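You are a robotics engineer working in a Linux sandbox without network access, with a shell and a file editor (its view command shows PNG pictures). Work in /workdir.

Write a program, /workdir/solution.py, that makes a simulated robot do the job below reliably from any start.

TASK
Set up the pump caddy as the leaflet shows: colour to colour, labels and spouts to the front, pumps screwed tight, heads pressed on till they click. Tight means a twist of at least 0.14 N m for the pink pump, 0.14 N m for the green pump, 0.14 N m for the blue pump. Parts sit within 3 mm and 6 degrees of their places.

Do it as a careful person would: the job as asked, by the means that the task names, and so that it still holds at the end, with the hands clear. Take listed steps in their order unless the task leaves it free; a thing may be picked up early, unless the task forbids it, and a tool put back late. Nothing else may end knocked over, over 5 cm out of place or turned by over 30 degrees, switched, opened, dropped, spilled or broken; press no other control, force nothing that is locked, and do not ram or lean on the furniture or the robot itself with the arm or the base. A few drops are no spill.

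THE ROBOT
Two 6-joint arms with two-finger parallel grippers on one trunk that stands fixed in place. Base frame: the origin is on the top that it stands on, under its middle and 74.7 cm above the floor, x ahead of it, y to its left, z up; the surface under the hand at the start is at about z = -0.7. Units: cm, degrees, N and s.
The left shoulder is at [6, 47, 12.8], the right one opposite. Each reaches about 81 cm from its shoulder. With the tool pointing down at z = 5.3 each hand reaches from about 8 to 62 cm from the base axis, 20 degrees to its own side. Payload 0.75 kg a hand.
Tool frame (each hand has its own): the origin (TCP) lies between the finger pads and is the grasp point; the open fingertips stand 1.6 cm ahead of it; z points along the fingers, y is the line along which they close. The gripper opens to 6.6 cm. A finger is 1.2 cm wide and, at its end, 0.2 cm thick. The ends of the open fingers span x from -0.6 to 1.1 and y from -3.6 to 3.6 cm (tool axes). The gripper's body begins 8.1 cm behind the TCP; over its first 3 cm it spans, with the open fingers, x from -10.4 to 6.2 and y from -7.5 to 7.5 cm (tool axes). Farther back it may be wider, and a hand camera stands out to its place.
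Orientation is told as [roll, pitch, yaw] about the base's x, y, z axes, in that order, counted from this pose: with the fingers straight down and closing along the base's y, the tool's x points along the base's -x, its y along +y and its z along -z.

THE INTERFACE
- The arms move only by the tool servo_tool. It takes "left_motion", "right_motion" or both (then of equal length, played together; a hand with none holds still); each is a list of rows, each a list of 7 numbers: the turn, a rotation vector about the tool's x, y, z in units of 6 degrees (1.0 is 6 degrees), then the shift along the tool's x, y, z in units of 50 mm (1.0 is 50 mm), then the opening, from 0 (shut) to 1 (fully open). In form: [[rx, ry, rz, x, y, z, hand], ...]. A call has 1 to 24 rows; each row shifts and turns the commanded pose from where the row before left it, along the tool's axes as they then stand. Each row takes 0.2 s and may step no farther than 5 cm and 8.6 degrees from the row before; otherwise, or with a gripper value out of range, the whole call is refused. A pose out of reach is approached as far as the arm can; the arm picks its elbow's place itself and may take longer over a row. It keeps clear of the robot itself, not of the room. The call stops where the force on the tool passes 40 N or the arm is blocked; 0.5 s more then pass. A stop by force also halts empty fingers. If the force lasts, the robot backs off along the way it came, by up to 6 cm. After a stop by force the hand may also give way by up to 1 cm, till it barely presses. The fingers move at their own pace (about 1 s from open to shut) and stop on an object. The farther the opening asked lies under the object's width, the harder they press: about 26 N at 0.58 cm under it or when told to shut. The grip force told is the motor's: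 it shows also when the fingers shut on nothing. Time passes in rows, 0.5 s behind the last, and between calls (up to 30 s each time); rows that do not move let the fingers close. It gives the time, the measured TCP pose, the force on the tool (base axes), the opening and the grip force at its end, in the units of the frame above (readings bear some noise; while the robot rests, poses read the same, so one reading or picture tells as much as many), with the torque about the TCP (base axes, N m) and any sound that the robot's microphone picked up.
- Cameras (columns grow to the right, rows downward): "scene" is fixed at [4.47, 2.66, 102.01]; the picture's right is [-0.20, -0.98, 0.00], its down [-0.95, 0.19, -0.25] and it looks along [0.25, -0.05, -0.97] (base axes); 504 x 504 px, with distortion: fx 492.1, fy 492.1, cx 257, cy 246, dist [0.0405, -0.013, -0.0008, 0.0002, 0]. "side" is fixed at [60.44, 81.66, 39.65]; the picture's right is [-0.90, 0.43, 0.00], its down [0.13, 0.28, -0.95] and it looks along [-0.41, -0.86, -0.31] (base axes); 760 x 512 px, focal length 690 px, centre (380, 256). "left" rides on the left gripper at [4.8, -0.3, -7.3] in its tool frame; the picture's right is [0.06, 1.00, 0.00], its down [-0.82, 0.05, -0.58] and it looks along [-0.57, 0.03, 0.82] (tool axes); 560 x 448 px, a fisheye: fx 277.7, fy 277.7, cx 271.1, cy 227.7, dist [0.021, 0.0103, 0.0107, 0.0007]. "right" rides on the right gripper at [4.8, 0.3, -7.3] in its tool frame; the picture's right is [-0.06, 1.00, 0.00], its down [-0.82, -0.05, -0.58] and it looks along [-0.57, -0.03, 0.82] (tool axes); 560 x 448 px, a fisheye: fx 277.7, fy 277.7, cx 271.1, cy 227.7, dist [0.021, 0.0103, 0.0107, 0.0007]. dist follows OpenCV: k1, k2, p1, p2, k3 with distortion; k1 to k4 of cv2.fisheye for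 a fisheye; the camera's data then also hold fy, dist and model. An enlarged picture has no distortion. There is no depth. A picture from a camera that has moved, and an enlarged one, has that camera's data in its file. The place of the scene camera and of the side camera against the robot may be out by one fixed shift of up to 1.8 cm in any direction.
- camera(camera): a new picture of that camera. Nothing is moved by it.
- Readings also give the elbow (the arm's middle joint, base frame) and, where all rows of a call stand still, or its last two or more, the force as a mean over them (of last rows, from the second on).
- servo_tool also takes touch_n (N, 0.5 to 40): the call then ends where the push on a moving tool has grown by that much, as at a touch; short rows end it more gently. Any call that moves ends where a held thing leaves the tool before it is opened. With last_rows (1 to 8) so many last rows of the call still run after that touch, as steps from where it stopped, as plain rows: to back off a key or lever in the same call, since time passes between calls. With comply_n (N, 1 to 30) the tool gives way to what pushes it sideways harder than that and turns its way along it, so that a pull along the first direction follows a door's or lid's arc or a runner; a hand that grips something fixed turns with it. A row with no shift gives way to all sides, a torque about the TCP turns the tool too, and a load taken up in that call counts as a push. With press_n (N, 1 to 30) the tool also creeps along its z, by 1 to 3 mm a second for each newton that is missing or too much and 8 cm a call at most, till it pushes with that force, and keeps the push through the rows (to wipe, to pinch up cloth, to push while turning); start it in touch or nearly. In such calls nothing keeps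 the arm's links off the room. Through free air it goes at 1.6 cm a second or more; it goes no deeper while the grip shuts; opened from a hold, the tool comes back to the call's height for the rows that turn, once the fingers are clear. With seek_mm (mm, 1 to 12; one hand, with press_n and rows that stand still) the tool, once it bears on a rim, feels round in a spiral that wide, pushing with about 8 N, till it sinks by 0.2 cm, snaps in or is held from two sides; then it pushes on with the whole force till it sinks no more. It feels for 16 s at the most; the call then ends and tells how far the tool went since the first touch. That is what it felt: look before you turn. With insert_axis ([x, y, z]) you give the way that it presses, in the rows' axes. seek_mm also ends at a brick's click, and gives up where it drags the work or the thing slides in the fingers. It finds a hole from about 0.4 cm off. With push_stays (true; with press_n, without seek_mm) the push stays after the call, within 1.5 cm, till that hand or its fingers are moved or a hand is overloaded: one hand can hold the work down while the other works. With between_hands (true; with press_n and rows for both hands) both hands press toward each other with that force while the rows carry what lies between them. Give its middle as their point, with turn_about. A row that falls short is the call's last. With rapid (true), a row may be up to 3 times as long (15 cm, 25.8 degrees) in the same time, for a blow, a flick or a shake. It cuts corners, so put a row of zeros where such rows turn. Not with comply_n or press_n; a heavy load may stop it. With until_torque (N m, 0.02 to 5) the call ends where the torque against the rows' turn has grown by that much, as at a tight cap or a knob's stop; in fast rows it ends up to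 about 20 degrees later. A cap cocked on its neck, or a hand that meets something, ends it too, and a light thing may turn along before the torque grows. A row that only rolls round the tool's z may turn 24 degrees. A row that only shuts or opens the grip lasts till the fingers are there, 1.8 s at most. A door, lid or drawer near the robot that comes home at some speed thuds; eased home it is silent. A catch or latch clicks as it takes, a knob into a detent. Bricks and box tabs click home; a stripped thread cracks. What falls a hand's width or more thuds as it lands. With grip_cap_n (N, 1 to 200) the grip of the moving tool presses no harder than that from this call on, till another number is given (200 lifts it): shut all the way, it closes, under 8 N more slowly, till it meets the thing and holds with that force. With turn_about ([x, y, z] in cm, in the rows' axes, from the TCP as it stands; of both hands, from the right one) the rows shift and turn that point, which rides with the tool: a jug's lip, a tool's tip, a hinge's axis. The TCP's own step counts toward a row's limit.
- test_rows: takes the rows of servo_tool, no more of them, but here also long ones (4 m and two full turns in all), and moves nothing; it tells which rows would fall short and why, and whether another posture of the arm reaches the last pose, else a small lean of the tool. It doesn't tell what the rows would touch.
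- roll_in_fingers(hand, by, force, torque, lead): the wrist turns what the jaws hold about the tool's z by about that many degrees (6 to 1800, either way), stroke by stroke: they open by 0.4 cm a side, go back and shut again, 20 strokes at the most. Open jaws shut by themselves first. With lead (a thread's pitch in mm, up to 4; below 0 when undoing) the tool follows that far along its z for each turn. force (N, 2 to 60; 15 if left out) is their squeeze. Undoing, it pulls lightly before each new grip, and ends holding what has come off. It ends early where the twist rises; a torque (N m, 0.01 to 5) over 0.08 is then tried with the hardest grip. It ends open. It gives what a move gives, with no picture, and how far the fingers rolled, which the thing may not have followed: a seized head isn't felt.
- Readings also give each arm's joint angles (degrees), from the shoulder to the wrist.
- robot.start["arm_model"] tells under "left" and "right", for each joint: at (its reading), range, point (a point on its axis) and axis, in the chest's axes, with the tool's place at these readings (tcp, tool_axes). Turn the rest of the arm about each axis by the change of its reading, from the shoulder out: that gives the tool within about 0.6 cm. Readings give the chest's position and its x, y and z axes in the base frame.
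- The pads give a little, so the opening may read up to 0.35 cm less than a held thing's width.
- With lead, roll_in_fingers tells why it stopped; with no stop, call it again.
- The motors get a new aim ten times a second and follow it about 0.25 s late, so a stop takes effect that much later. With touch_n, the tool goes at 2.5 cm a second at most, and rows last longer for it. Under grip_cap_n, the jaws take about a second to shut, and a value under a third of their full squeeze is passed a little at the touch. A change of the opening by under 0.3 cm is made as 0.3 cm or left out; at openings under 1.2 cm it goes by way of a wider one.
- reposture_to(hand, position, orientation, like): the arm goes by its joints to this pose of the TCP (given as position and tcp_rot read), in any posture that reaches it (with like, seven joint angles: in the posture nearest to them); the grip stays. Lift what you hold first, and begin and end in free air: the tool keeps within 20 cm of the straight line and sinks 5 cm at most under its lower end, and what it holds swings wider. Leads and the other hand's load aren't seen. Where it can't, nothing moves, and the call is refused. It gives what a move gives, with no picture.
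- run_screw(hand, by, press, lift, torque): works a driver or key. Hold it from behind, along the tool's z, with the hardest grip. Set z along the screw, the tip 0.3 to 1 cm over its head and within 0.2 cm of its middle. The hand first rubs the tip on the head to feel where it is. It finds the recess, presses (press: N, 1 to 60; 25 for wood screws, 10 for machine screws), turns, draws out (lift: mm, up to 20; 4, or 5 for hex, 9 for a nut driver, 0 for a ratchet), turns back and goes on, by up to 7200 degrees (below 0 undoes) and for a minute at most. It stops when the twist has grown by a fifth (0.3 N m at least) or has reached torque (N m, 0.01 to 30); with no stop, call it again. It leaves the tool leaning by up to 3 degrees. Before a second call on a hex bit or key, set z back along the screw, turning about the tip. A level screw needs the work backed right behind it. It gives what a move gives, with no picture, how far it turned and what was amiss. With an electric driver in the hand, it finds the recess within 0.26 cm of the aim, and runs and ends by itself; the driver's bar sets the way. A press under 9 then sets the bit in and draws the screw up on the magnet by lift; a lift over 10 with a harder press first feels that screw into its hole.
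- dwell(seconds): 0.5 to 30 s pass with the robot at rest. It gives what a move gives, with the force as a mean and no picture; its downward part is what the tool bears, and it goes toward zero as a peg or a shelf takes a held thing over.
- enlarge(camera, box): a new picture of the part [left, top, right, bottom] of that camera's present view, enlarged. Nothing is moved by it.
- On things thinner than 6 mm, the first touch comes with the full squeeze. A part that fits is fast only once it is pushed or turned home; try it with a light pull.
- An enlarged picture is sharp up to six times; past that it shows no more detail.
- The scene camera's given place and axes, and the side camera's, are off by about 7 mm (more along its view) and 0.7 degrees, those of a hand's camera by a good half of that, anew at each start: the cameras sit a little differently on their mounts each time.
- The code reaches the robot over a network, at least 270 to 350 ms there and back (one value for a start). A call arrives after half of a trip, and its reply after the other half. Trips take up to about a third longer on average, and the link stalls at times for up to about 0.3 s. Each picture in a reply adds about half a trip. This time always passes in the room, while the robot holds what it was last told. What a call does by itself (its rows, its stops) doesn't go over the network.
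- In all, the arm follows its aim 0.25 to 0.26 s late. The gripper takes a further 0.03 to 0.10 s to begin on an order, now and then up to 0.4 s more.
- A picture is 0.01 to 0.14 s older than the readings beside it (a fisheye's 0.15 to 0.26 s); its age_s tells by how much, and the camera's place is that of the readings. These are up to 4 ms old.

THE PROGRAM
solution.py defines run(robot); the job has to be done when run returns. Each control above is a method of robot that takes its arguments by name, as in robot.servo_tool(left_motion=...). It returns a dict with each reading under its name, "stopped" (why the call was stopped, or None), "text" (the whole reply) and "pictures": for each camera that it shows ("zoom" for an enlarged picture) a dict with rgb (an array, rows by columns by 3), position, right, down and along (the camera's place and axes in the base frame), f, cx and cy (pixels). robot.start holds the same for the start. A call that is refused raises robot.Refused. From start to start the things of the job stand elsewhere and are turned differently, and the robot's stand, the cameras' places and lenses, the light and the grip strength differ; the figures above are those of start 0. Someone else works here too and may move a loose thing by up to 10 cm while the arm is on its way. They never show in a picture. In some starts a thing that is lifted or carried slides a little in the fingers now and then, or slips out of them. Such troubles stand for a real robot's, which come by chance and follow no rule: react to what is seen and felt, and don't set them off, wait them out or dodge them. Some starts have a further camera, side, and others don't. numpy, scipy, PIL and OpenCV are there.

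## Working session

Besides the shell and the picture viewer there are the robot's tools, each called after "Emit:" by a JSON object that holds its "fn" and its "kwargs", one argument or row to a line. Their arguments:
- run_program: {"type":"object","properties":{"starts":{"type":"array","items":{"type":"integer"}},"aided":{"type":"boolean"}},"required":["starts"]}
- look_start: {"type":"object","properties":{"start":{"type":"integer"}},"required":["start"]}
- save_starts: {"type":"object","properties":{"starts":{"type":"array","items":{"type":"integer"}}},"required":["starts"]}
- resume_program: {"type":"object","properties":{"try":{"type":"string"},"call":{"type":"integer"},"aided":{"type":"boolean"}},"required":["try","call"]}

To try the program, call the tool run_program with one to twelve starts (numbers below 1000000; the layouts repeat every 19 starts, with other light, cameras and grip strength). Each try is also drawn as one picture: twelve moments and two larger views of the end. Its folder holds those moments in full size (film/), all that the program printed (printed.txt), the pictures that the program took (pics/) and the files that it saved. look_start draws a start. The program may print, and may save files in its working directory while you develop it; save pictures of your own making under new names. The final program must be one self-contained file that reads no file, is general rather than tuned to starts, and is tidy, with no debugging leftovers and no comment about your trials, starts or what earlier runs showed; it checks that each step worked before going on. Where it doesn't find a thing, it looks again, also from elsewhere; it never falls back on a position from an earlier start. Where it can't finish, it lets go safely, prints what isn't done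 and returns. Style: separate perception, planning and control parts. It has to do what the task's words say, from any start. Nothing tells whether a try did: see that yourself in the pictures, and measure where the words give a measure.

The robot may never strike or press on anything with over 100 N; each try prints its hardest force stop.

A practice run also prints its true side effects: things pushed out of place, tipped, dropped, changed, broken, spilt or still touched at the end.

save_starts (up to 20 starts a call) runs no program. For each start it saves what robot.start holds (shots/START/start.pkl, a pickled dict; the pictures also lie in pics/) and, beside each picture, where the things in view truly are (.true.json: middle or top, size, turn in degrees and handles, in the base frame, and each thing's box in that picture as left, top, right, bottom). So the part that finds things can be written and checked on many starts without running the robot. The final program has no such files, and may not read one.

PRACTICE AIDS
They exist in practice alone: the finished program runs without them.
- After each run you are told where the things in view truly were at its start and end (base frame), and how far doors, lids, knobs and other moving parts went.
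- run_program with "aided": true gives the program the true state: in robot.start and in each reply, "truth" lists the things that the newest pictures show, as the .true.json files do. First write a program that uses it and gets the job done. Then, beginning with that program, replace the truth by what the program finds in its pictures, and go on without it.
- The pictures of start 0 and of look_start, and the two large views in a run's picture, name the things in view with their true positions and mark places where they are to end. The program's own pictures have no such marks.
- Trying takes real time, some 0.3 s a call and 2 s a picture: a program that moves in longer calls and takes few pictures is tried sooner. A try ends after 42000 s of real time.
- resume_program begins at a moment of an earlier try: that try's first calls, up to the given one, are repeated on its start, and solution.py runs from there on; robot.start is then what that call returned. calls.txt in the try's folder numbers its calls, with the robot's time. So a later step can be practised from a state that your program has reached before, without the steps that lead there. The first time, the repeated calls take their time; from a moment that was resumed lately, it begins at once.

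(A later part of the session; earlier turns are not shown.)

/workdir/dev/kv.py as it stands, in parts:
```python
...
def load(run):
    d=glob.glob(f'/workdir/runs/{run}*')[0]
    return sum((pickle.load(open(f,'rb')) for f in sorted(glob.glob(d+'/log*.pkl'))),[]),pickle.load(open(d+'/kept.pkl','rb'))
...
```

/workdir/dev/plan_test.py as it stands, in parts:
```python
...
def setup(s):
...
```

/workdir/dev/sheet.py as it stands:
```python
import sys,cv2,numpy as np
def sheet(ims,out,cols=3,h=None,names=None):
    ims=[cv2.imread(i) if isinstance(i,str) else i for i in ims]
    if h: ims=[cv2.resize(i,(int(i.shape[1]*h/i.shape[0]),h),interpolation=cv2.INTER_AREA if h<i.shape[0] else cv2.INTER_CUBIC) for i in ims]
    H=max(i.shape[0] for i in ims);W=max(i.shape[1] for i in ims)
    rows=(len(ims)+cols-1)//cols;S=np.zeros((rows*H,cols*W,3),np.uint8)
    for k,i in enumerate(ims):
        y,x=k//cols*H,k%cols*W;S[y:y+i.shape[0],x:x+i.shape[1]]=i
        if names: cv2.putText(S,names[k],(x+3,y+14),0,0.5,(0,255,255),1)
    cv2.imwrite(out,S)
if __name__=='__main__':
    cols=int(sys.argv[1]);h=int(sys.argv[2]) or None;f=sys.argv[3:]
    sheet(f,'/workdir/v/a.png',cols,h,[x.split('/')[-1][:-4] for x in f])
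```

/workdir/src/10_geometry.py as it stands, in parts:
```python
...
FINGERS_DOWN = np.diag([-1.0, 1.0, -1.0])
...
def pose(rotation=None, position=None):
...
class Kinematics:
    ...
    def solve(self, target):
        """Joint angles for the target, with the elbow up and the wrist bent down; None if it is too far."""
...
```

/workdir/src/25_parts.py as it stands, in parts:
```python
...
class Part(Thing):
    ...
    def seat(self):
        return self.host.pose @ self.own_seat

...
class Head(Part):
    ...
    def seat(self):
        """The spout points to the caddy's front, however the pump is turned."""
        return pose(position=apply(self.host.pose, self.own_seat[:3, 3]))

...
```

```bash
cd /workdir; awk -F'[][ ]' '$2>=507 && $2<=610' runs/016_start0/log.txt | grep -v " fix " | cut -c1-190
```

```text
[507 966] measure pink head sup 0.90 n 57 [ 0.23 -0.03 -0.35 -0.01 -0.01 -0.11] at [-4.47 16.11  0.15]
[507 966] LEG pink head left lean -30 at [ 0.00  0.00  1.75] cost 0.95 True [-7.14  2.63 12.40]
[513 982] measure pink head sup 0.97 n 59 [-0.18  0.06 -0.14  0.03 -0.02 -0.24] at [-4.65 16.17  0.02]
[515 984] measure pink head sup 0.96 n 64 [ 0.05 -0.00 -0.03  0.06 -0.05 -0.05] at [-4.60 16.17 -0.01]
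[516 986] push left [-0.21 -0.53 -0.94 -1.04  0.83 -0.25] F [-10.2, 9.3, 0.1] w 3.72
[517 988] push left [-0.18 -0.20 -0.49 -0.70  0.42 -0.16] F [3.1, -2.5, 3.2] w 3.72
[517 988] TROUBLE pink head the fingers met something on their way to the pink head
[522 999] LEG pink head left lean -15 at [ 0.00  0.00  1.75] cost 1.21 True [-7.14  2.63 12.40]
[525 1007] measure pink head sup 1.00 n 65 [-0.03 -0.03 -0.04  0.01  0.01  0.32] at [-4.63 16.14 -0.05]
[527 1009] measure pink head sup 0.96 n 74 [ 0.00  0.03  0.03 -0.03  0.03  0.16] at [-4.63 16.17 -0.02]
[528 1012] push left [-0.18 -0.36 -0.71 -0.73  0.75  0.03] F [-12.5, 14.0, -0.3] w 3.72
[528 1012] TROUBLE pink head the fingers met something on their way to the pink head
[534 1024] LEG pink head left lean -30 at [ 0.00  0.00  1.75] cost 1.28 True [-7.14  2.63 12.40]
[537 1031] measure pink head sup 0.98 n 63 [ 0.03 -0.01 -0.03  0.00 -0.02  0.47] at [-4.60 16.16 -0.06]
[539 1033] measure pink head sup 0.99 n 71 [ 0.00  0.02 -0.00 -0.01 -0.00 -0.07] at [-4.59 16.18 -0.06]
[540 1036] push left [-0.13  0.01 -0.12 -0.16  0.05 -0.18] F [-7.5, 8.2, 0.3] w 3.72
[541 1037] push left [-0.18 -0.04 -0.17 -0.25  0.07 -0.00] F [-9.4, 9.9, 0.5] w 3.72
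[542 1039] settled 1 [ 0.03  0.07  0.19  0.00 -0.44 -0.17]
[543 1040] gripped pink head 2.35 25.9
[544 1040] measure pink head sup 0.85 n 78 [-0.13 -0.14  0.13  0.08 -0.21 -0.69] at [-4.75 16.03  0.05]
[544 1040] measure pink head sup 0.86 n 79 [-0.11 -0.15  0.13  0.07 -0.37 -0.93] at [-4.74 16.03  0.05]
[548 1050] measure pink head sup 0.98 n 87 [-0.01  0.05 -0.03  0.10  0.04 -0.49] at [-10.73   1.43  15.37]
[548 1050] measure pink pump sup 1.00 n 36 [-0.02 -0.00 -0.06  0.05 -0.01  0.02] at [-7.16  2.63 10.05]
[550 1053] measure pink head sup 0.96 n 85 [ 0.00  0.01 -0.00  0.13 -0.08 -0.07] at [-7.16  2.69 14.64]
[552 1056] settled 1 [ 0.05  0.03  0.05  0.14  0.08  0.11]
[553 1058] push left [-0.02 -0.06 -0.46 -0.15 -0.04  0.12] F [-1.6, 0.2, 6.3] w 2.35
[554 1060] press 4 left [ 0.03  0.16 -0.21  0.61  0.06 -0.27] F [-1.1, 3.8, 7.9] give [ 0.01  0.43  0.31  1.76  0.01  0.05] 
[555 1061] press 10 left [-0.08  0.30  0.01  1.78  1.05 -0.62] F [4.6, -2.9, 20.5] give [ 0.02  1.08  0.76  4.39  0.03  0.13] 
[555 1061] sunk to [ 0.11 -0.37  0.42] of 0.44
[556 1063] press 13 left [-0.09  0.51 -0.40  2.33  2.00 -0.96] F [8.4, -6.5, 27.2] give [ 0.02  1.29  0.92  6.00  0.14 -0.01] 
[557 1064] press 17 left [-0.07  0.63 -0.37  2.72  2.06 -0.88] F [4.8, 0.8, 22.2] give [ 0.02  1.29  0.92  6.00  0.14 -0.01] 
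[558 1066] press 21 left [-0.07  0.67 -0.37  2.81  2.10 -1.01] F [2.5, 5.7, 20.0] give [ 0.02  1.29  0.92  6.00  0.13 -0.01] 
[559 1068] press 25 left [-0.08  0.69 -0.35  2.90  2.16 -1.04] F [5.4, -4.0, 25.3] give [ 0.02  1.29  0.92  6.00  0.13 -0.01] 
[560 1069] press 29 left [-0.11  0.69 -0.35  2.94  2.28 -1.02] F [8.0, -6.4, 26.3] give [ 0.02  1.29  0.92  6.00  0.13 -0.01] 
[564 1074] measure pink head sup 0.65 n 26 [-0.06  0.51  0.10  0.04  0.02 -0.01] at [-7.04  2.35 12.85]
[564 1074] measure pink head sup 0.93 n 27 [-0.08  0.62  0.04  0.02  0.02  7.23] at [-7.07  2.45 12.78]
[564 1074] inserted pink head True False [-7.07  2.45 12.78]
[567 1078] measure pink head sup 0.76 n 19 [-0.07  0.05 -0.03 -0.01  0.00  3.83] at [-7.14  2.50 12.75]
[567 1078] measure pink head sup 0.80 n 20 [-0.07  0.04 -0.02 -0.00  0.00  4.39] at [-7.14  2.49 12.77]
[567 1078] measure pink head sup 0.83 n 20 [-0.09  0.04 -0.05 -0.53  0.66  4.32] at [-7.16  2.49 12.73]
[569 1080] measure pink head sup 0.87 n 27 [-0.01 -0.02  0.10  0.03  0.02  0.31] at [-7.14  2.48 12.85]
[570 1083] push left [ 0.04  0.06 -0.08  0.23 -0.12  0.05] F [8.7, -15.2, 4.3] w 3.74
[571 1085] push left [ 0.02  0.03 -0.14  0.13 -0.02  0.03] F [9.3, -13.7, 2.9] w 3.74
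[571 1085] settled 0 [ 0.02  0.03 -0.14  0.13 -0.02  0.03]
[572 1086] gripped pink head 2.35 26.0
[573 1089] push left [-0.03  0.03 -0.01  0.09 -0.06 -0.48] F [-7.4, 11.6, -0.6] w 2.35
[577 1094] measure pink head sup 0.84 n 21 [-0.05  0.01 -0.02 -0.00 -0.01  0.23] at [-7.16  2.46 12.83]
[577 1094] measure pink head sup 0.84 n 21 [-0.05  0.01 -0.02 -0.00 -0.00  0.22] at [-7.16  2.46 12.83]
[579 1098] measure pink head sup 0.53 n 24 [ 0.05 -0.03 -0.02  0.01  0.01  0.14] at [-7.11  2.43 12.81]
[579 1098] measure pink head sup 0.97 n 31 [  0.05  -0.02  -0.04   0.01  -0.00 -13.06] at [-7.10  2.45 12.79]
[581 1100] measure pink head sup 1.00 n 50 [ 0.01  0.01 -0.03  0.03 -0.01 -0.60] at [-7.09  2.46 12.76]
[582 1103] push left [ 0.06  0.05 -0.08 -0.15  0.21  0.12] F [2.4, -2.4, 4.2] w 0.0
[583 1105] push left [ 0.02  0.06 -0.12 -0.19  0.26  0.21] F [1.7, -3.2, 4.5] w 0.0
[583 1105] settled 0 [ 0.02  0.06 -0.12 -0.19  0.26  0.21]
[584 1106] push left [ 0.01  0.04 -0.09  0.06 -0.04  0.21] F [2.1, -3.4, 3.5] w 0.0
[585 1108] press 13 left [ 0.37  0.01 -0.20 -0.12 -1.20  0.24] F [0.0, -2.0, 15.9] give [ 0.02  1.45  1.09 -1.18  0.73 -0.00] 
[586 1110] press 17 left [ 0.40 -0.03 -0.18 -0.58 -1.00  0.41] F [4.8, -11.8, 27.6] give [ 0.03  1.89  1.43 -1.55  0.95 -0.00] 
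[587 1111] press 21 left [ 0.48 -0.04 -0.18 -0.64 -1.24  0.35] F [-0.7, -4.0, 26.3] give [ 0.04  2.34  1.77 -1.91  1.18 -0.00] 
[588 1113] press 25 left [ 0.52 -0.07 -0.18 -0.91 -1.54  0.48] F [5.4, -11.7, 32.9] give [ 0.04  2.78  2.10 -2.28  1.40 -0.00] 
[589 1114] stopped stopped in row 3 (left hand): the force on the tool passed its limit at 40 N (the readings are from after the stop); the commanded pose is now the mea
[589 1114] press 29 left [ 0.61 -0.12 -0.17 -0.96 -1.62  0.33] F [-1.9, 1.2, -0.1] give [ 0.05  3.23  2.44 -2.64  1.63 -0.00] 
[593 1120] measure pink head sup 1.00 n 32 [-0.28  0.11  0.05  0.01 -0.02  0.90] at [-7.37  2.57 12.63]
[596 1124] measure pink head sup 0.68 n 17 [-0.06 -0.05  0.13  0.03  0.00 -0.35] at [-7.43  2.52 12.77]
[596 1124] measure pink head sup 0.68 n 17 [-0.06 -0.05  0.13  0.03  0.01 -0.38] at [-7.43  2.52 12.77]
[596 1124] measure pink head sup 0.69 n 18 [-0.04 -0.03  0.22  2.20 -0.89 -0.52] at [-7.41  2.53 12.85]
[598 1126] measure pink head sup 0.88 n 28 [-0.03 -0.02  0.08  0.03  0.01  1.76] at [-7.45  2.49 12.85]
[599 1129] push left [-0.06  0.12  0.15  0.35  0.02  0.41] F [9.7, -14.2, 4.3] w 3.7
[600 1131] push left [-0.06  0.12  0.00  0.30  0.06  0.20] F [9.1, -14.3, 3.5] w 3.7
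[601 1132] settled 1 [-0.06 -0.02 -0.11  0.11  0.27 -0.02]
[602 1133] gripped pink head 2.38 26.0
[603 1136] push left [-0.05  0.05  0.02 -0.06  0.24  0.50] F [8.6, -13.9, 4.1] w 2.38
[607 1141] measure pink head sup 0.74 n 17 [-0.02  0.06 -0.05 -0.01 -0.01 -0.38] at [-7.37  2.50 12.78]
[607 1141] measure pink head sup 0.80 n 20 [-0.02  0.04 -0.02 -0.00 -0.01 -6.67] at [-7.37  2.48 12.81]
[607 1141] measure pink head sup 0.68 n 15 [-0.01  0.06 -0.05  0.03 -0.48 -0.97] at [-7.36  2.50 12.78]
[607 1141] LEG green head right lean 0 at [ 0.00  0.00  1.75] cost 0.89 True [  0.01   2.69  12.36]
[610 1152] measure green head sup 1.00 n 73 [-0.05  0.01 -0.03 -0.00  0.00 -0.20] at [17.47 -2.93 -0.05]
```

```bash
cd /workdir; for s in 0 2 13 17; do echo == $s; grep -E "press (1|2)[0-9]|HEARD|LEG .* head|inserted .* head" runs/016_start$s/log.txt | awk -F'[][ ]' -v s=$s '(s==0 && $2>606) || (s!=0 && $2>400)' | sed -e 's/give.*//' | cut -c1-150; done
```

```text
== 0
[607 1141] LEG green head right lean 0 at [ 0.00  0.00  1.75] cost 0.89 True [  0.01   2.69  12.36]
[628 1180] press 10 left [-0.07  0.03 -0.20 -0.13  0.39  0.01] F [0.0, 4.8, 13.0] 
[629 1182] press 13 left [-0.02  0.03 -0.45 -0.18  0.27 -0.09] F [5.0, 10.4, 22.8] 
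[630 1184] press 17 left [-0.05  0.03 -0.26 -0.16  0.02 -0.14] F [0.3, 2.2, 19.9] 
[631 1185] HEARD snap
[631 1185] press 21 left [-0.05  0.02 -0.05 -0.13  0.09 -0.02] F [0.3, 2.1, 23.7] 
[635 1190] inserted green head True True [  0.01   2.64  12.36]
[635 1190] LEG blue head right lean 0 at [ 0.00  0.00  1.75] cost 0.52 True [  7.19   2.68  12.36]
[654 1221] press 10 left [-0.07 -0.03 -0.19 -0.32  0.27 -0.21] F [-0.3, 2.3, 12.7] 
[655 1222] press 13 left [-0.02 -0.01 -0.55 -0.06  0.16  0.10] F [3.3, 5.8, 16.8] 
[656 1224] HEARD snap
[656 1224] press 17 left [-0.01 -0.03 -0.14  0.42  0.18  0.17] F [3.1, 4.5, 15.2] 
[660 1228] inserted blue head True True [  7.21   2.68  12.53]
[677 1267] press 13 left [ 0.25  0.10 -0.12  0.27 -1.05  0.00] F [0.0, -1.4, 14.3] 
[678 1269] press 17 left [ 0.26  0.05 -0.08 -0.08 -0.86  0.11] F [3.6, -7.4, 28.4] 
[679 1270] press 21 left [ 0.28  0.04 -0.07 -0.14 -0.95  0.14] F [-1.8, 2.0, 25.5] 
[680 1272] press 25 left [ 0.30  0.02 -0.06 -0.17 -0.98  0.19] F [4.1, -8.2, 30.3] 
[681 1273] press 29 left [ 0.33  0.01 -0.09 -0.22 -1.02  0.12] F [-1.2, 1.4, -0.5] 
[694 1292] press 13 left [ 0.14  0.27 -0.08  0.66 -0.21  0.03] F [3.1, -6.9, 20.8] 
[695 1294] press 17 left [ 0.16  0.28 -0.07  0.72 -0.10 -0.09] F [3.6, -6.1, 25.7] 
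[696 1296] press 21 left [ 0.16  0.32 -0.06  0.82 -0.06 -0.09] F [7.8, -10.1, 31.4] 
[697 1297] press 25 left [ 0.19  0.39 -0.07  0.90 -0.12 -0.07] F [2.9, -3.0, 33.9] 
[698 1299] HEARD snap
[698 1299] press 29 left [ 0.17  0.42 -0.05  1.06 -0.04 -0.12] F [0.3, -1.8, 1.7] 
== 2
[426 814] LEG pink head right lean -15 at [ 0.00  0.00  1.75] cost 2.30 True [-7.18  2.69 12.35]
[449 852] press 10 left [ 0.11  0.20 -0.13  1.49 -0.39  0.07] F [-2.0, -11.3, 8.9] 
[450 853] HEARD snap
[450 853] press 13 left [ 0.11  0.42 -0.22  2.53 -0.46  0.24] F [5.6, 2.1, 16.1] 
[454 858] inserted pink head True True [-7.26  2.43 13.02]
[454 858] LEG green head right lean 0 at [ 0.00  0.00  1.75] cost 0.86 True [  0.02   2.71  12.35]
[474 891] press 10 left [-0.02 -0.02 -0.15  0.01  0.02 -0.05] F [-2.7, -4.1, 9.0] 
[475 893] press 13 left [-0.00 -0.03 -0.49  0.14 -0.18  0.24] F [3.5, 5.0, 17.4] 
[476 895] HEARD snap
[476 895] press 17 left [-0.06  0.04 -0.07  0.59  0.05  0.24] F [4.3, 3.3, 17.3] 
[480 899] inserted green head True True [-0.03  2.70 12.39]
[480 899] LEG blue head right lean 0 at [ 0.00  0.00  1.75] cost 0.82 True [  7.18   2.69  12.35]
[499 933] press 10 left [-0.04 -0.03 -0.09 -0.15  0.16 -0.02] F [0.5, 1.4, 12.6] 
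[500 935] press 13 left [-0.03  0.03 -0.25  0.18  0.01  0.15] F [3.8, 2.7, 15.4] 
[501 936] HEARD snap
[501 936] press 17 left [-0.06  0.00  0.01  0.08 -0.15  0.20] F [7.1, 4.4, 25.4] 
[505 941] inserted blue head True True [  7.25   2.74  12.35]
== 13
[418 793] LEG pink head right lean 0 at [ 0.00  0.00  1.75] cost 1.48 True [-7.13  2.64 12.38]
[435 822] press 13 left [ 0.02  0.02 -0.51  0.17 -0.15 -0.07] F [3.9, 8.0, 18.8] 
[436 824] press 17 left [-0.11  0.03 -0.31  0.02  0.06 -0.10] F [3.4, 8.8, 19.6] 
[437 825] HEARD snap
[437 825] press 21 left [-0.14  0.04 -0.03  0.01  0.38 -0.03] F [2.2, 6.5, 21.9] 
[441 830] inserted pink head True True [-7.16  2.52 12.44]
[441 830] LEG green head right lean 0 at [ 0.00  0.00  1.75] cost 0.87 True [-0.00  2.66 12.37]
[460 862] press 10 left [-0.03  0.01 -0.13 -0.30  0.15 -0.16] F [1.3, 6.5, 15.9] 
[461 863] press 13 left [-0.03  0.02 -0.52 -0.04  0.08 -0.12] F [0.9, 2.3, 15.7] 
[462 865] HEARD snap
[462 865] press 17 left [-0.24  0.12 -0.07  0.44  0.69  0.15] F [3.2, 7.1, 19.5] 
[466 869] inserted green head True True [  0.02   2.55  12.45]
[466 869] LEG blue head right lean 0 at [ 0.00  0.00  1.75] cost 0.47 True [  7.18   2.66  12.38]
[484 898] press 10 left [-0.05 -0.05 -0.17 -0.35  0.11 -0.38] F [-0.6, 1.2, 12.3] 
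[485 900] press 13 left [-0.04 -0.00 -0.56 -0.15  0.15 -0.10] F [2.0, 4.2, 14.5] 
[486 901] press 17 left [-0.05 -0.02 -0.48  0.04  0.03 -0.09] F [1.2, 4.1, 16.3] 
[487 903] HEARD snap
[487 903] press 21 left [-0.21 -0.00 -0.10  0.10  0.55 -0.04] F [3.8, 3.6, 18.0] 
[491 907] inserted blue head True True [  7.17   2.64  12.47]
== 17
[461 877] LEG pink head right lean -30 at [ 0.00  0.00  1.75] cost 6.05 False [-4.71 15.26  0.00]
[486 940] LEG pink head left lean 0 at [ 0.00  0.00  1.75] cost 0.12 True [-7.19  2.73 12.35]
[507 984] press 10 left [ 0.09 -0.01 -0.24 -0.40 -0.35  0.18] F [-2.9, -1.2, 12.9] 
[508 985] press 13 left [ 0.03 -0.01 -0.60 -0.31 -0.13  0.11] F [-0.6, -4.2, 16.6] 
[509 987] HEARD snap
[509 987] press 17 left [ 0.26 -0.02 -0.17 -0.23 -0.85  0.14] F [2.0, -6.7, 17.4] 
[513 992] inserted pink head True True [-7.22  2.75 12.52]
[513 992] LEG green head right lean -15 at [ 0.00  0.00  1.75] cost 1.61 True [  0.01   2.75  12.35]
[537 1036] press 10 left [ 0.00  0.22 -0.27  1.56 -0.09  0.05] F [-3.2, -12.0, 5.3] 
[538 1037] press 13 left [-0.03  0.23 -0.54  2.12 -0.73  0.10] F [8.1, 7.6, 20.8] 
[539 1039] press 17 left [-0.04  0.45 -0.52  3.24 -1.06  0.46] F [2.9, -4.5, 16.5] 
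[540 1040] HEARD snap
[540 1040] press 21 left [-0.02  0.71 -0.17  4.20 -1.11  0.49] F [8.1, 7.8, 26.4] 
[544 1045] inserted green head True True [-0.02  2.57 12.63]
[544 1045] LEG blue head right lean 0 at [ 0.00  0.00  1.75] cost 0.45 True [  7.20   2.69  12.37]
[564 1078] press 10 left [-0.01 -0.07 -0.25 -0.31  0.25 -0.14] F [-0.9, 0.4, 9.4] 
[565 1079] press 13 left [ 0.03 -0.07 -0.55 -0.02  0.17 -0.05] F [-4.6, -6.8, 11.6] 
[566 1081] HEARD snap
[566 1081] press 17 left [-0.04 -0.05 -0.13  0.45  0.13  0.12] F [3.5, 4.1, 15.8] 
[570 1086] inserted blue head True True [  7.18   2.82  12.41]
```

```bash
cd /workdir/dev; cat jl.py; cat dv.py; cat rp.py | head -40; cat plan_test.py
```

```text
# joint-level view: commanded (integrated) vs measured
from kv import *
L,K=load(sys.argv[1]); a,b=int(sys.argv[2]),int(sys.argv[3]); side=sys.argv[4]
kin=Kinematics(L[0][2],side); T=told_tool(L[0][2],side); ql=None
def ik(T):
    q=kin.solve(T)
    for _ in range(2):
        F,J=kin.jacobian(q); q=q+np.linalg.solve(J,twist_between(F,T))
    return q
for i,(n,k,o) in enumerate(L[:b+1]):
    if n=='reposture_to' and k['hand']==side: T=pose(rpy2R(k['orientation']),k['position'])
    elif side+'_motion' in k:
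        for r in k[side+'_motion']: T=T@pose(rot(np.array(r[:3])*6*DEG),np.array(r[3:6])*5)
    else: continue
    q=ik(told_tool(o,side))
    if i>=a: print(i,n[:3],len(k.get(side+'_motion',[])),'moved',q-ql,'lag',ik(T)-q,'STOP' if o['stopped'] else '', q.round() if i==a else '')
    ql=q
import glob,pickle,sys,json,time
for _p in sorted(glob.glob('/workdir/src/*.py')): exec(compile(open(_p).read(),_p,'exec'))
from sheet import sheet
np.set_printoptions(precision=2,suppress=True,linewidth=190,floatmode='fixed',sign=' ')
def rpy2R(rpy): return Rotation.from_euler('xyz',rpy,degrees=True).as_matrix()@FINGERS_DOWN
def read_pose(o,h): return pose(rpy2R(o[h+'_tcp_rot']),o[h+'_position'])
def bgr(p): return np.ascontiguousarray((np.clip(p.rgb*0.9,0,1)*255).astype(np.uint8)[...,::-1])
def draw(p,fit=None,things=(),k=2):
    im=cv2.resize(bgr(p),None,fx=k,fy=k,interpolation=cv2.INTER_CUBIC)
    def dot(u,c): cv2.circle(im,(int((u[0]+.5)*k*16-8),int((u[1]+.5)*k*16-8)),18,c,-1,cv2.LINE_AA,4)
    if fit:
        for thing,points,normals,targets,sure,trust in fit.matches:
            px=p.project(apply(thing.pose,points)); m=fit.misses(thing,points,normals,targets)
            for u,mm,s in zip(px,m,sure): dot(u,(0,255,0) if abs(mm)<1.3 and s>.25 else (0,0,255) if s>.25 else (255,0,255))
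    for t in things:
        eye=apply(inverse(t.pose),p.pose[:3,3])
        for line in [s.outline(eye) for s in t.shape.solids]+[m.points for m in t.shape.marks]:
            line=np.vstack([np.linspace(a,b,6) for a,b in zip(line,np.roll(line,-1,0))])
            px=np.clip(p.project(apply(t.pose,line)),-3000,3000); cv2.polylines(im,[((px+.5)*k*16-8).astype(np.int32)],True,(0,255,255),1,cv2.LINE_AA,4)
    return im
def truth_pose(c,yaw,h): return level_pose(c[0],c[1],c[2]-h,yaw*DEG)
def fmt(tw): return str(tw/np.r_[1,1,1,DEG,DEG,DEG])
VERBOSE=[False]
def log(*a):
    if VERBOSE[0]: print(*a)
def keep_picture(*a): pass
# replay helpers: rebuild the things of a kept fit
from kv import *
def shape_of(name,width=5.0):
    if name=='caddy': return caddy_shape(COLOURS)
    if name=='trough': return trough_shape()
    if name=='leaflet': return leaflet_shape()
    if name=='rack': return rack_shape()
    if name=='fingers': return fingers_shape(round(width,1))
    c,k=name.split(); return {'bottle':lambda c:bottle_shape(c,True),'pump':pump_shape,'head':head_shape}[k](c)
shape_of=functools.lru_cache(None)(shape_of)
def side_of(L,call): return L[call][1]['camera']
def width_at(L,call):
    s=side_of(L,call)
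    for n,k,o in L[call::-1]:
        if s+'_width' in o: return o[s+'_width']
def things_of(L,e):
    w=width_at(L,e['call']); return [Thing(n,shape_of(n,w if n=='fingers' else 5.0),T,seen=False) for n,T,_ in e['things']]
from dv import *
NAMES={'pink bottle':'pink shampoo bottle','green bottle':'green conditioner bottle','blue bottle':'blue body wash bottle','trough':'drip trough'}
def tname(n): return NAMES.get(n) or (n if n.endswith('pump') else n.replace('head','pump head'))
class FakeRobot:
    def __init__(s,start): s.start=start
def setup(s):
    start=pickle.load(open(f'../shots/{s}/start.pkl','rb')); T={}
    for f in glob.glob(f'../shots/{s}/pics/*.true.json'):
        for t in json.load(open(f))['things']: T[t['name']]=t
    P=[T[c+' pump'] for c in COLOURS]; m=np.mean([t['centre'] for t in P],0); C=level_pose(*m[:2],m[2]-6.22,P[0]['yaw']*DEG)@level_pose(-25.5,-4.06,0); W=World(COLOURS,inverse(C))
    for p in W.parts:
        t=T.get(tname(p.name))
        if t is None: print('missing',p.name); continue
        R=rot(Z*t['yaw']*DEG)
        if t['tilt']>45: R=R@rot(X*math.pi/2)
        v=p.shape.vertices; p.pose=W.base@pose(R,t['centre']-R@((v.min(0)+v.max(0))/2))
    W.add_rack(); arms=[Arm(FakeRobot(start),side) for side in SIDES]
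    for a in arms: a.calibration=Calibration(a.kinematics,W.base,a.told_mount); a.q=PARKED.copy()
    return W,arms
if __name__=='__main__':
  for s in map(int,sys.argv[1:]):
    W,arms=setup(s); out=[]; t0=time.time()
    for p in W.parts:
        if p.pose is None: p.pose=p.seat; p.seated=True; continue
        txt=p.name[0]+p.kind[0]+':'
        for k in range(4):
            p.label_known=p.upright
            try: leg=GripPlanner(arms,W,p).plan({})
            except Trouble as t: txt+='FAIL'; break
            txt+='%s%d/%.1f%s'%(leg.arm.side[0].upper(),leg.grip.lean,leg.cost,'' if leg.final else '>(%d,%d)'%tuple(leg.end[:2,3])); p.pose=leg.end
            if leg.final: break
        p.pose=p.seat; p.seated=True; out.append(txt)
    print(s,' '.join(out),'%.0fs'%(time.time()-t0),flush=True)
```

```bash
cd /workdir/dev; cat t20.py; cat > t21.py <<'E'
from plan_test import *
for s in range(19):
    W,arms=setup(s); out=[]
    for b in W.bottles:
        best=[]
        for a in arms:
            e=[]
            for z in (12.05,15.5,17.05,14.9,17.4,19.4):
                q=a.solve(pose(FINGERS_DOWN,[b.seat[0,3],b.seat[1,3],z])); e.append(0 if q is None else q[2])
            best.append((e[0],a.side[0],e))
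        _,sd,e=max(best); out.append(sd+' '+' '.join('%3.0f'%v for v in e))
    print('%2d'%s,' | '.join(out))
E
python3 t21.py
```

```text
from plan_test import *
for n in range(19):
    W,arms=setup(n); C=inverse(W.base)
    out=[]
    for x in (-7.2,0,7.2):
        p=apply(C,[x,2.65,0]); d=[math.hypot(p[0]-6,p[1]-y) for y in (47,-47)]
        k=arms[int(np.argmin(d))].kinematics
        el=[k.solve(pose(FINGERS_DOWN,p+Z*z)) for z in (12.7,16.5,19)]
        out.append('%s %.1f '%('LR'[int(np.argmin(d))],min(d))+' '.join('%3.0f'%q[2] if q is not None else ' --' for q in el))
    print(n,C[:3,3],' | '.join(out))
 0 l  60  53  50  54  49  43 | r  66  60  57  61  56  51 | r  87  82  80  83  79  76
 1 l  64  58  54  59  53  48 | r  79  74  72  75  71  67 | r  97  93  90  93  90  86
 2 l  58  51  48  53  47  41 | r  72  66  63  67  63  58 | r  91  86  83  87  83  79
 3 l  70  64  61  65  61  56 | r  62  55  52  57  51  46 | r  83  78  76  79  75  71
 4 l  74  68  65  69  65  60 | l  47  38  32  40  30   0 | r  69  63  60  65  60  55
 5 l  83  78  75  79  75  71 | l  62  56  52  57  52  46 | r  60  54  50  55  49  44
 6 l  91  86  84  87  84  80 | l  75  69  67  70  66  62 | l  50  42  38  44  36  27
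 7 l  66  60  57  61  56  51 | r  69  63  60  64  59  55 | r  89  84  82  85  81  77
 8 r  57  51  47  52  46  40 | r  81  76  74  77  73  69 | r  98  94  92  95  91  88
 9 l  57  50  47  52  46  39 | r  73  68  65  69  64  60 | r  92  87  84  88  84  80
10 r  62  56  53  57  52  46 | r  85  81  78  81  77  74 | r 103  98  96  99  95  92
11 l  62  55  52  57  51  46 | r  67  62  58  63  58  53 | r  87  82  79  83  79  75
12 l  50  42  38  44  36  27 | r  73  68  65  69  65  60 | r  92  87  85  88  84  81
13 r  68  62  59  63  58  54 | r  90  85  83  86  82  78 | r 107 102 100 103  99  96
14 l  75  70  67  71  66  62 | r  55  48  44  50  43  37 | r  79  74  72  75  71  67
15 r  67  61  58  62  57  53 | r  89  84  82  85  81  78 | r 106 101  99 102  98  95
16 r  55  48  44  49  43  36 | r  80  75  72  76  72  68 | r  98  93  91  94  90  87
17 l  79  74  71  75  71  67 | l  56  49  45  51  44  38 | r  66  60  57  61  56  52
18 r  62  55  52  57  51  46 | r  84  79  77  80  76  72 | r 101  96  94  97  93  90
```

```bash
cd /workdir/dev; python3 jl.py 016_start0 508 543 left
```

```text
511 ser 24 moved [ 63.78  72.38 -53.15  29.50 -32.42 -42.93] lag [ 0.73 -1.11  1.05 -0.14 -0.82  0.06]  
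512 ser 2 moved [ 0.01  0.14 -0.13 -0.06  0.11  0.03] lag [ 0.71 -1.25  1.18 -0.08 -0.93  0.03]  
514 ser 4 moved [ 0.79  1.20  0.07 -0.02 -1.00 -0.06] lag [ 0.69 -1.59  1.31 -0.34 -1.56 -0.17]  
516 ser 6 moved [ 0.93  2.07 -2.44 -0.14 -2.33  0.31] lag [ 0.75 -1.30  0.69 -0.27 -1.17  0.00]  
517 ser 6 moved [ 0.56  1.07  0.21 -0.08 -0.91  0.04] lag [ 0.56 -1.18  1.49 -0.18 -0.79 -0.04]  
518 ser 1 moved [ 0.00  0.00  0.00  0.00  0.00  0.00] lag [ 0.56 -1.18  1.49 -0.18 -0.79 -0.04]  
519 ser 6 moved [-1.93 -4.75  3.02  0.05  2.75 -0.73] lag [ 0.25 -3.64  1.16 -0.17 -0.37  0.06]  
520 ser 24 moved [-63.71 -72.00  53.34 -29.39  32.82  43.45] lag [-0.29 -2.26  0.62 -0.21  0.26  0.05]  
521 ser 1 moved [-0.00  0.00 -0.00  0.00  0.00  0.10] lag [-0.29 -2.26  0.62 -0.21  0.26 -0.05]  
523 ser 24 moved [ 69.83  76.50 -71.55  10.44 -17.92 -12.01] lag [ 0.76 -1.09  1.49 -0.39 -1.18  0.23]  
524 ser 3 moved [ 0.07  0.87  1.13  0.04 -1.98 -0.29] lag [ 0.71 -1.02  1.07 -0.41 -0.84  0.30]  
526 ser 4 moved [ 0.49  1.52  1.19 -0.40 -1.94  0.59] lag [ 0.62 -1.10  1.26 -0.41 -0.92  0.49]  
528 ser 7 moved [ 0.15  2.51 -2.03  0.00 -1.35  0.34] lag [ 0.74 -1.16  0.59 -0.48 -1.10  0.51]  
529 ser 1 moved [-0.01  0.02 -0.07  0.05  0.21 -0.11] lag [ 0.75 -1.18  0.66 -0.53 -1.31  0.61]  
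530 ser 6 moved [-1.10 -3.54 -1.81  0.17  5.03  0.01] lag [ 0.49 -4.20  1.59 -0.45 -1.28  0.31]  
531 rep 0 moved [ 0.24 -0.10  1.47 -0.25 -1.19 -0.06] lag [ 0.24 -2.50 -0.75 -0.09  0.36  0.35]  
532 ser 24 moved [-67.62 -77.51  70.32  -9.86  18.32  11.42] lag [-0.44 -1.32  0.31 -0.19  0.38 -0.06]  
533 ser 3 moved [-2.07 -1.97  2.03 -0.34  0.46  0.07] lag [-0.19 -1.18  0.17 -0.11  0.25  0.13]  
535 ser 24 moved [ 66.88  65.25 -39.48  23.79 -46.78 -24.49] lag [ 0.10 -0.17 -0.07  0.48 -0.30 -0.08]  
536 ser 2 moved [ 0.01  0.03 -0.00  0.01 -0.03 -0.01] lag [ 0.09 -0.20 -0.07  0.48 -0.27 -0.07]  
538 ser 4 moved [ 0.21  2.50 -0.86  0.46 -1.00  0.34] lag [ 0.19 -0.14 -1.46  0.19 -0.09  0.41]  
540 ser 6 moved [ 0.74  3.23 -3.32 -0.25 -0.87  0.90] lag [ 0.06 -0.12 -1.33  0.07 -0.08 -0.05]  
541 ser 4 moved [ 0.27  1.59 -1.53 -0.10 -0.15  0.10] lag [ 0.07 -0.31 -0.91  0.45 -0.30 -0.24]  
542 ser 3 moved [ 0.02  0.04  0.44 -0.41 -0.04  0.32] lag [-0.38 -1.71 -0.25  0.27  0.48 -0.17]  
543 ser 1 moved [-0.11 -0.01 -0.01  0.12  0.56  0.01] lag [-0.27 -1.69 -0.24  0.15 -0.08 -0.18]  
```

```bash
cd /workdir/dev; cat > t22.py <<'E'
from kv import *
L,K=load('016_start0'); last=None
for i,(n,k,o) in enumerate(L[:512]):
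    if i<305 or 'left_position' not in o: continue
    p=np.r_[o['left_position'],o['left_tcp_rot']]
    if last is None or abs(p-last).max()>0.08: print(i,n,[x for x in k if x!='orientation'][:3],k.get('hand',''),p,(o.get('stopped') or '')[:30]); last=p
E
python3 t22.py
```

```text
305 servo_tool ['left_motion']  [33.05  3.28 12.60  2.50 -0.50 89.80] 
306 servo_tool ['left_motion']  [33.05  3.28 12.59  2.40 -0.50 89.80] 
307 servo_tool ['left_motion']  [33.06  3.28 12.59  2.50 -0.40 87.10] 
308 servo_tool ['left_motion']  [33.00  3.37 11.75  3.30 -1.40 85.90] 
309 servo_tool ['left_motion']  [33.01  3.36 11.75  3.20 -1.50 88.00] 
310 reposture_to ['hand', 'position', 'like'] left [33.01  3.36 11.75  3.20 -1.50 88.10] 
312 servo_tool ['left_motion']  [33.05  3.26 16.43  3.60 -1.70 87.70] 
313 servo_tool ['left_motion']  [26.37 56.03 27.82 -0.10  0.20  0.10] 
333 servo_tool ['right_motion']  [26.36 56.03 27.81 -0.10  0.30  0.10] 
399 servo_tool ['right_motion']  [26.34 56.02 27.80 -0.10  0.30  0.00] 
511 servo_tool ['left_motion']  [ 46.77   1.18   6.79  -2.00 -31.10 -97.90] 
```

```bash
cd /workdir/dev; python3 jl.py 016_start17 270 500 left | tail -22; python3 jl.py 016_start0 306 316 left
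```

```text
358 ser 10 moved [  0.01   0.04   0.22   0.05  -0.02 213.56] lag [  0.03  -0.04  -0.14   0.13   0.08 -82.81]  
359 rep 0 moved [-0.03 -0.04  0.07  0.14 -0.06 -0.03] lag [ 0.03 -1.56 -0.19 -0.13 -0.13  0.04]  
361 ser 3 moved [-0.01 -0.55  0.36  0.30 -0.26  0.78] lag [ 0.10 -2.57 -0.16  0.11 -0.09  0.15]  
362 ser 3 moved [ 0.00  0.05  0.42  0.09 -0.42  0.29] lag [ 0.08 -1.48 -0.13  0.09 -0.12  0.50]  
363 ser 3 moved [ 0.01 -0.22 -0.07 -0.01 -0.09  0.21] lag [ 0.05 -2.68  0.18 -0.07 -0.29  0.64]  
364 ser 3 moved [ 0.00  0.00  0.42  0.01 -0.24  0.99] lag [ 0.04 -1.43 -0.01 -0.07 -0.18 -0.02]  
365 ser 1 moved [-0.01 -0.02  0.04 -0.00 -0.02 -0.01] lag [ 0.05 -1.41 -0.05 -0.07 -0.17 -0.02]  
366 ser 4 moved [ 0.05 -0.04  0.10 -0.09 -0.11 -0.06] lag [-0.07  0.25  0.08 -0.26 -0.06  0.13]  
367 ser 1 moved [ 0.02 -0.00  0.02  0.03 -0.08 -2.69] lag [-0.09  0.25  0.06 -0.28  0.02 -1.18]  
368 ser 1 moved [ 0.02  0.95  0.04 -0.20  0.01 -0.87] lag [-0.10 -0.71  0.02 -0.08  0.01 -0.31]  
369 ser 1 moved [-0.05  0.11  0.14  0.02 -0.02  2.05] lag [-0.05 -0.81 -0.12 -0.10  0.03  0.42]  
370 rep 0 moved [-0.01 -0.03  0.05  0.00 -0.02  0.09] lag [ 0.05 -1.38 -0.20 -0.08 -0.11 -0.03]  
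372 ser 7 moved [  0.13   2.02 -12.18   0.05  10.88   0.07] lag [ 0.20 -0.66 -0.34 -0.11 -0.17 -0.05]  
373 ser 24 moved [ -81.59  -65.17   62.97   -2.47   -1.43 -171.88] lag [-0.27 -0.93 -0.11 -0.04 -0.36 -0.42]  
490 ser 23 moved [ 67.59  73.32 -62.34   3.88 -11.28 -45.37] lag [ 0.28 -1.33  1.78 -0.60 -1.38 -0.26]  
492 ser 4 moved [ 0.13  0.03  3.99 -0.55 -3.78 -0.47] lag [ 0.30 -3.47  1.61 -0.60 -1.25 -0.41]  
494 ser 6 moved [ 0.04  0.35  3.21 -0.11 -3.64  0.16] lag [ 0.29 -1.25  0.99 -0.64 -0.86  0.08]  
495 ser 4 moved [-0.02  0.21  1.00  0.07 -1.33 -0.20] lag [ 0.07 -1.01  0.88 -0.71 -0.87  0.04]  
496 ser 1 moved [ 0.01 -0.01  0.01 -0.03 -0.09 -0.08] lag [ 0.06 -1.00  0.86 -0.68 -0.77  0.12]  
498 ser 4 moved [-0.06 -1.06 -1.24  0.11  2.36 -0.05] lag [ 0.08 -3.16 -0.62 -0.49 -0.05  0.03]  
499 ser 24 moved [  4.88 -27.90  21.94  -0.62   6.42 100.98] lag [ 0.57 -2.94  0.96 -0.98 -0.56  0.39]  
500 ser 7 moved [ 1.29 -5.50  8.13 -0.45 -2.57 24.60] lag [ 0.53 -2.65  0.70 -0.80 -0.41  0.47]  
306 ser 4 moved [ 0.03 -0.05  0.10 -0.08 -0.11  0.03] lag [ 0.04  0.24  0.15 -0.06  0.16 -0.14]  [  58.00   35.00   58.00    2.00   89.00  147.00]
307 ser 1 moved [-0.03  0.06 -0.11  0.06  0.10 -2.73] lag [ 0.07  0.17  0.26 -0.11  0.06 -1.41]  
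308 ser 1 moved [-0.00  1.03 -0.14  0.01  0.43 -1.18] lag [ 0.07 -0.85  0.41 -0.12 -0.38 -0.23]  
309 ser 1 moved [ 0.01 -0.00  0.00 -0.03 -0.04  2.11] lag [ 0.06 -0.85  0.40 -0.10 -0.34  0.29]  
310 rep 0 moved [-0.00 -0.00  0.00  0.01 -0.01  0.10] lag [ 0.05 -1.37 -0.23  0.05  0.06 -0.17]  
312 ser 7 moved [ -0.05   0.96 -10.61   0.22  10.05  -0.10] lag [ 0.11 -0.16 -1.28 -0.18  0.53  0.04]  
313 ser 21 moved [ -81.51  -61.65   57.51   -2.05    0.99 -169.44] lag [-0.15 -1.36  0.35 -0.07  0.09 -0.29]  
```

```bash
cd /workdir/dev; cat kv.py; python3 kv.py 016_start0 3 420 1 564 567 569 577 579 596
```

```text
# usage: kv.py RUN cols height crop(0/1) call[,call..]|name  -> v/a.png
from dv import *
def load(run):
    d=glob.glob(f'/workdir/runs/{run}*')[0]
    return sum((pickle.load(open(f,'rb')) for f in sorted(glob.glob(d+'/log*.pkl'))),[]),pickle.load(open(d+'/kept.pkl','rb'))
def pic(L,e):
    data=list(L[e['call']][2]['pictures'].values())[0]; p=Picture(data,e['white']); p.pose=e['pose']; return p
def overlay(L,es,k=2,crop=False,marks=True):
    p=pic(L,es[-1]); im=cv2.resize(bgr(p),None,fx=k,fy=k,interpolation=cv2.INTER_CUBIC)
    for e in es if marks else ():
        for x,y,m,s in e['marks']: cv2.circle(im,(int((x+.5)*k*16-8),int((y+.5)*k*16-8)),8*k,(0,255,0) if abs(m)<1.3 and s>.25 else (0,0,255) if s>.25 else (255,0,255),-1,cv2.LINE_AA,4)
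    m=es[-1]['marks']
    if crop and len(m):
        c=(m[:,:2].min(0)+m[:,:2].max(0))/2*k; r=int((np.ptp(m[:,:2],axis=0).max()/2+15)*k); x,y=c.astype(int)
        im=cv2.copyMakeBorder(im,r,r,r,r,0)[y:y+2*r,x:x+2*r]
    return im
if __name__=='__main__':
    run,cols,h,crop,sel=sys.argv[1:6]; L,K=load(run)
    if sel[0].isdigit(): calls=[int(c) for c in sel.split(',')]
    else: calls=sorted({e['call'] for e in K if sel in e['things'][0][0]})
    ims=[]
    for c in calls:
        es=[e for e in K if e['call']==c]
        ims.append(overlay(L,es,3 if int(crop) else 2,int(crop)) if es else np.ascontiguousarray(list(L[c][2]['pictures'].values())[0]['rgb'][...,::-1]))
    sheet(ims,'/workdir/v/a.png',int(cols),int(h),[str(c) for c in calls])
```

```bash
cd /workdir/dev; python3 kv.py 016_start0 3 400 1 564,567,569,577,579,596
```

```text
(no output)
```

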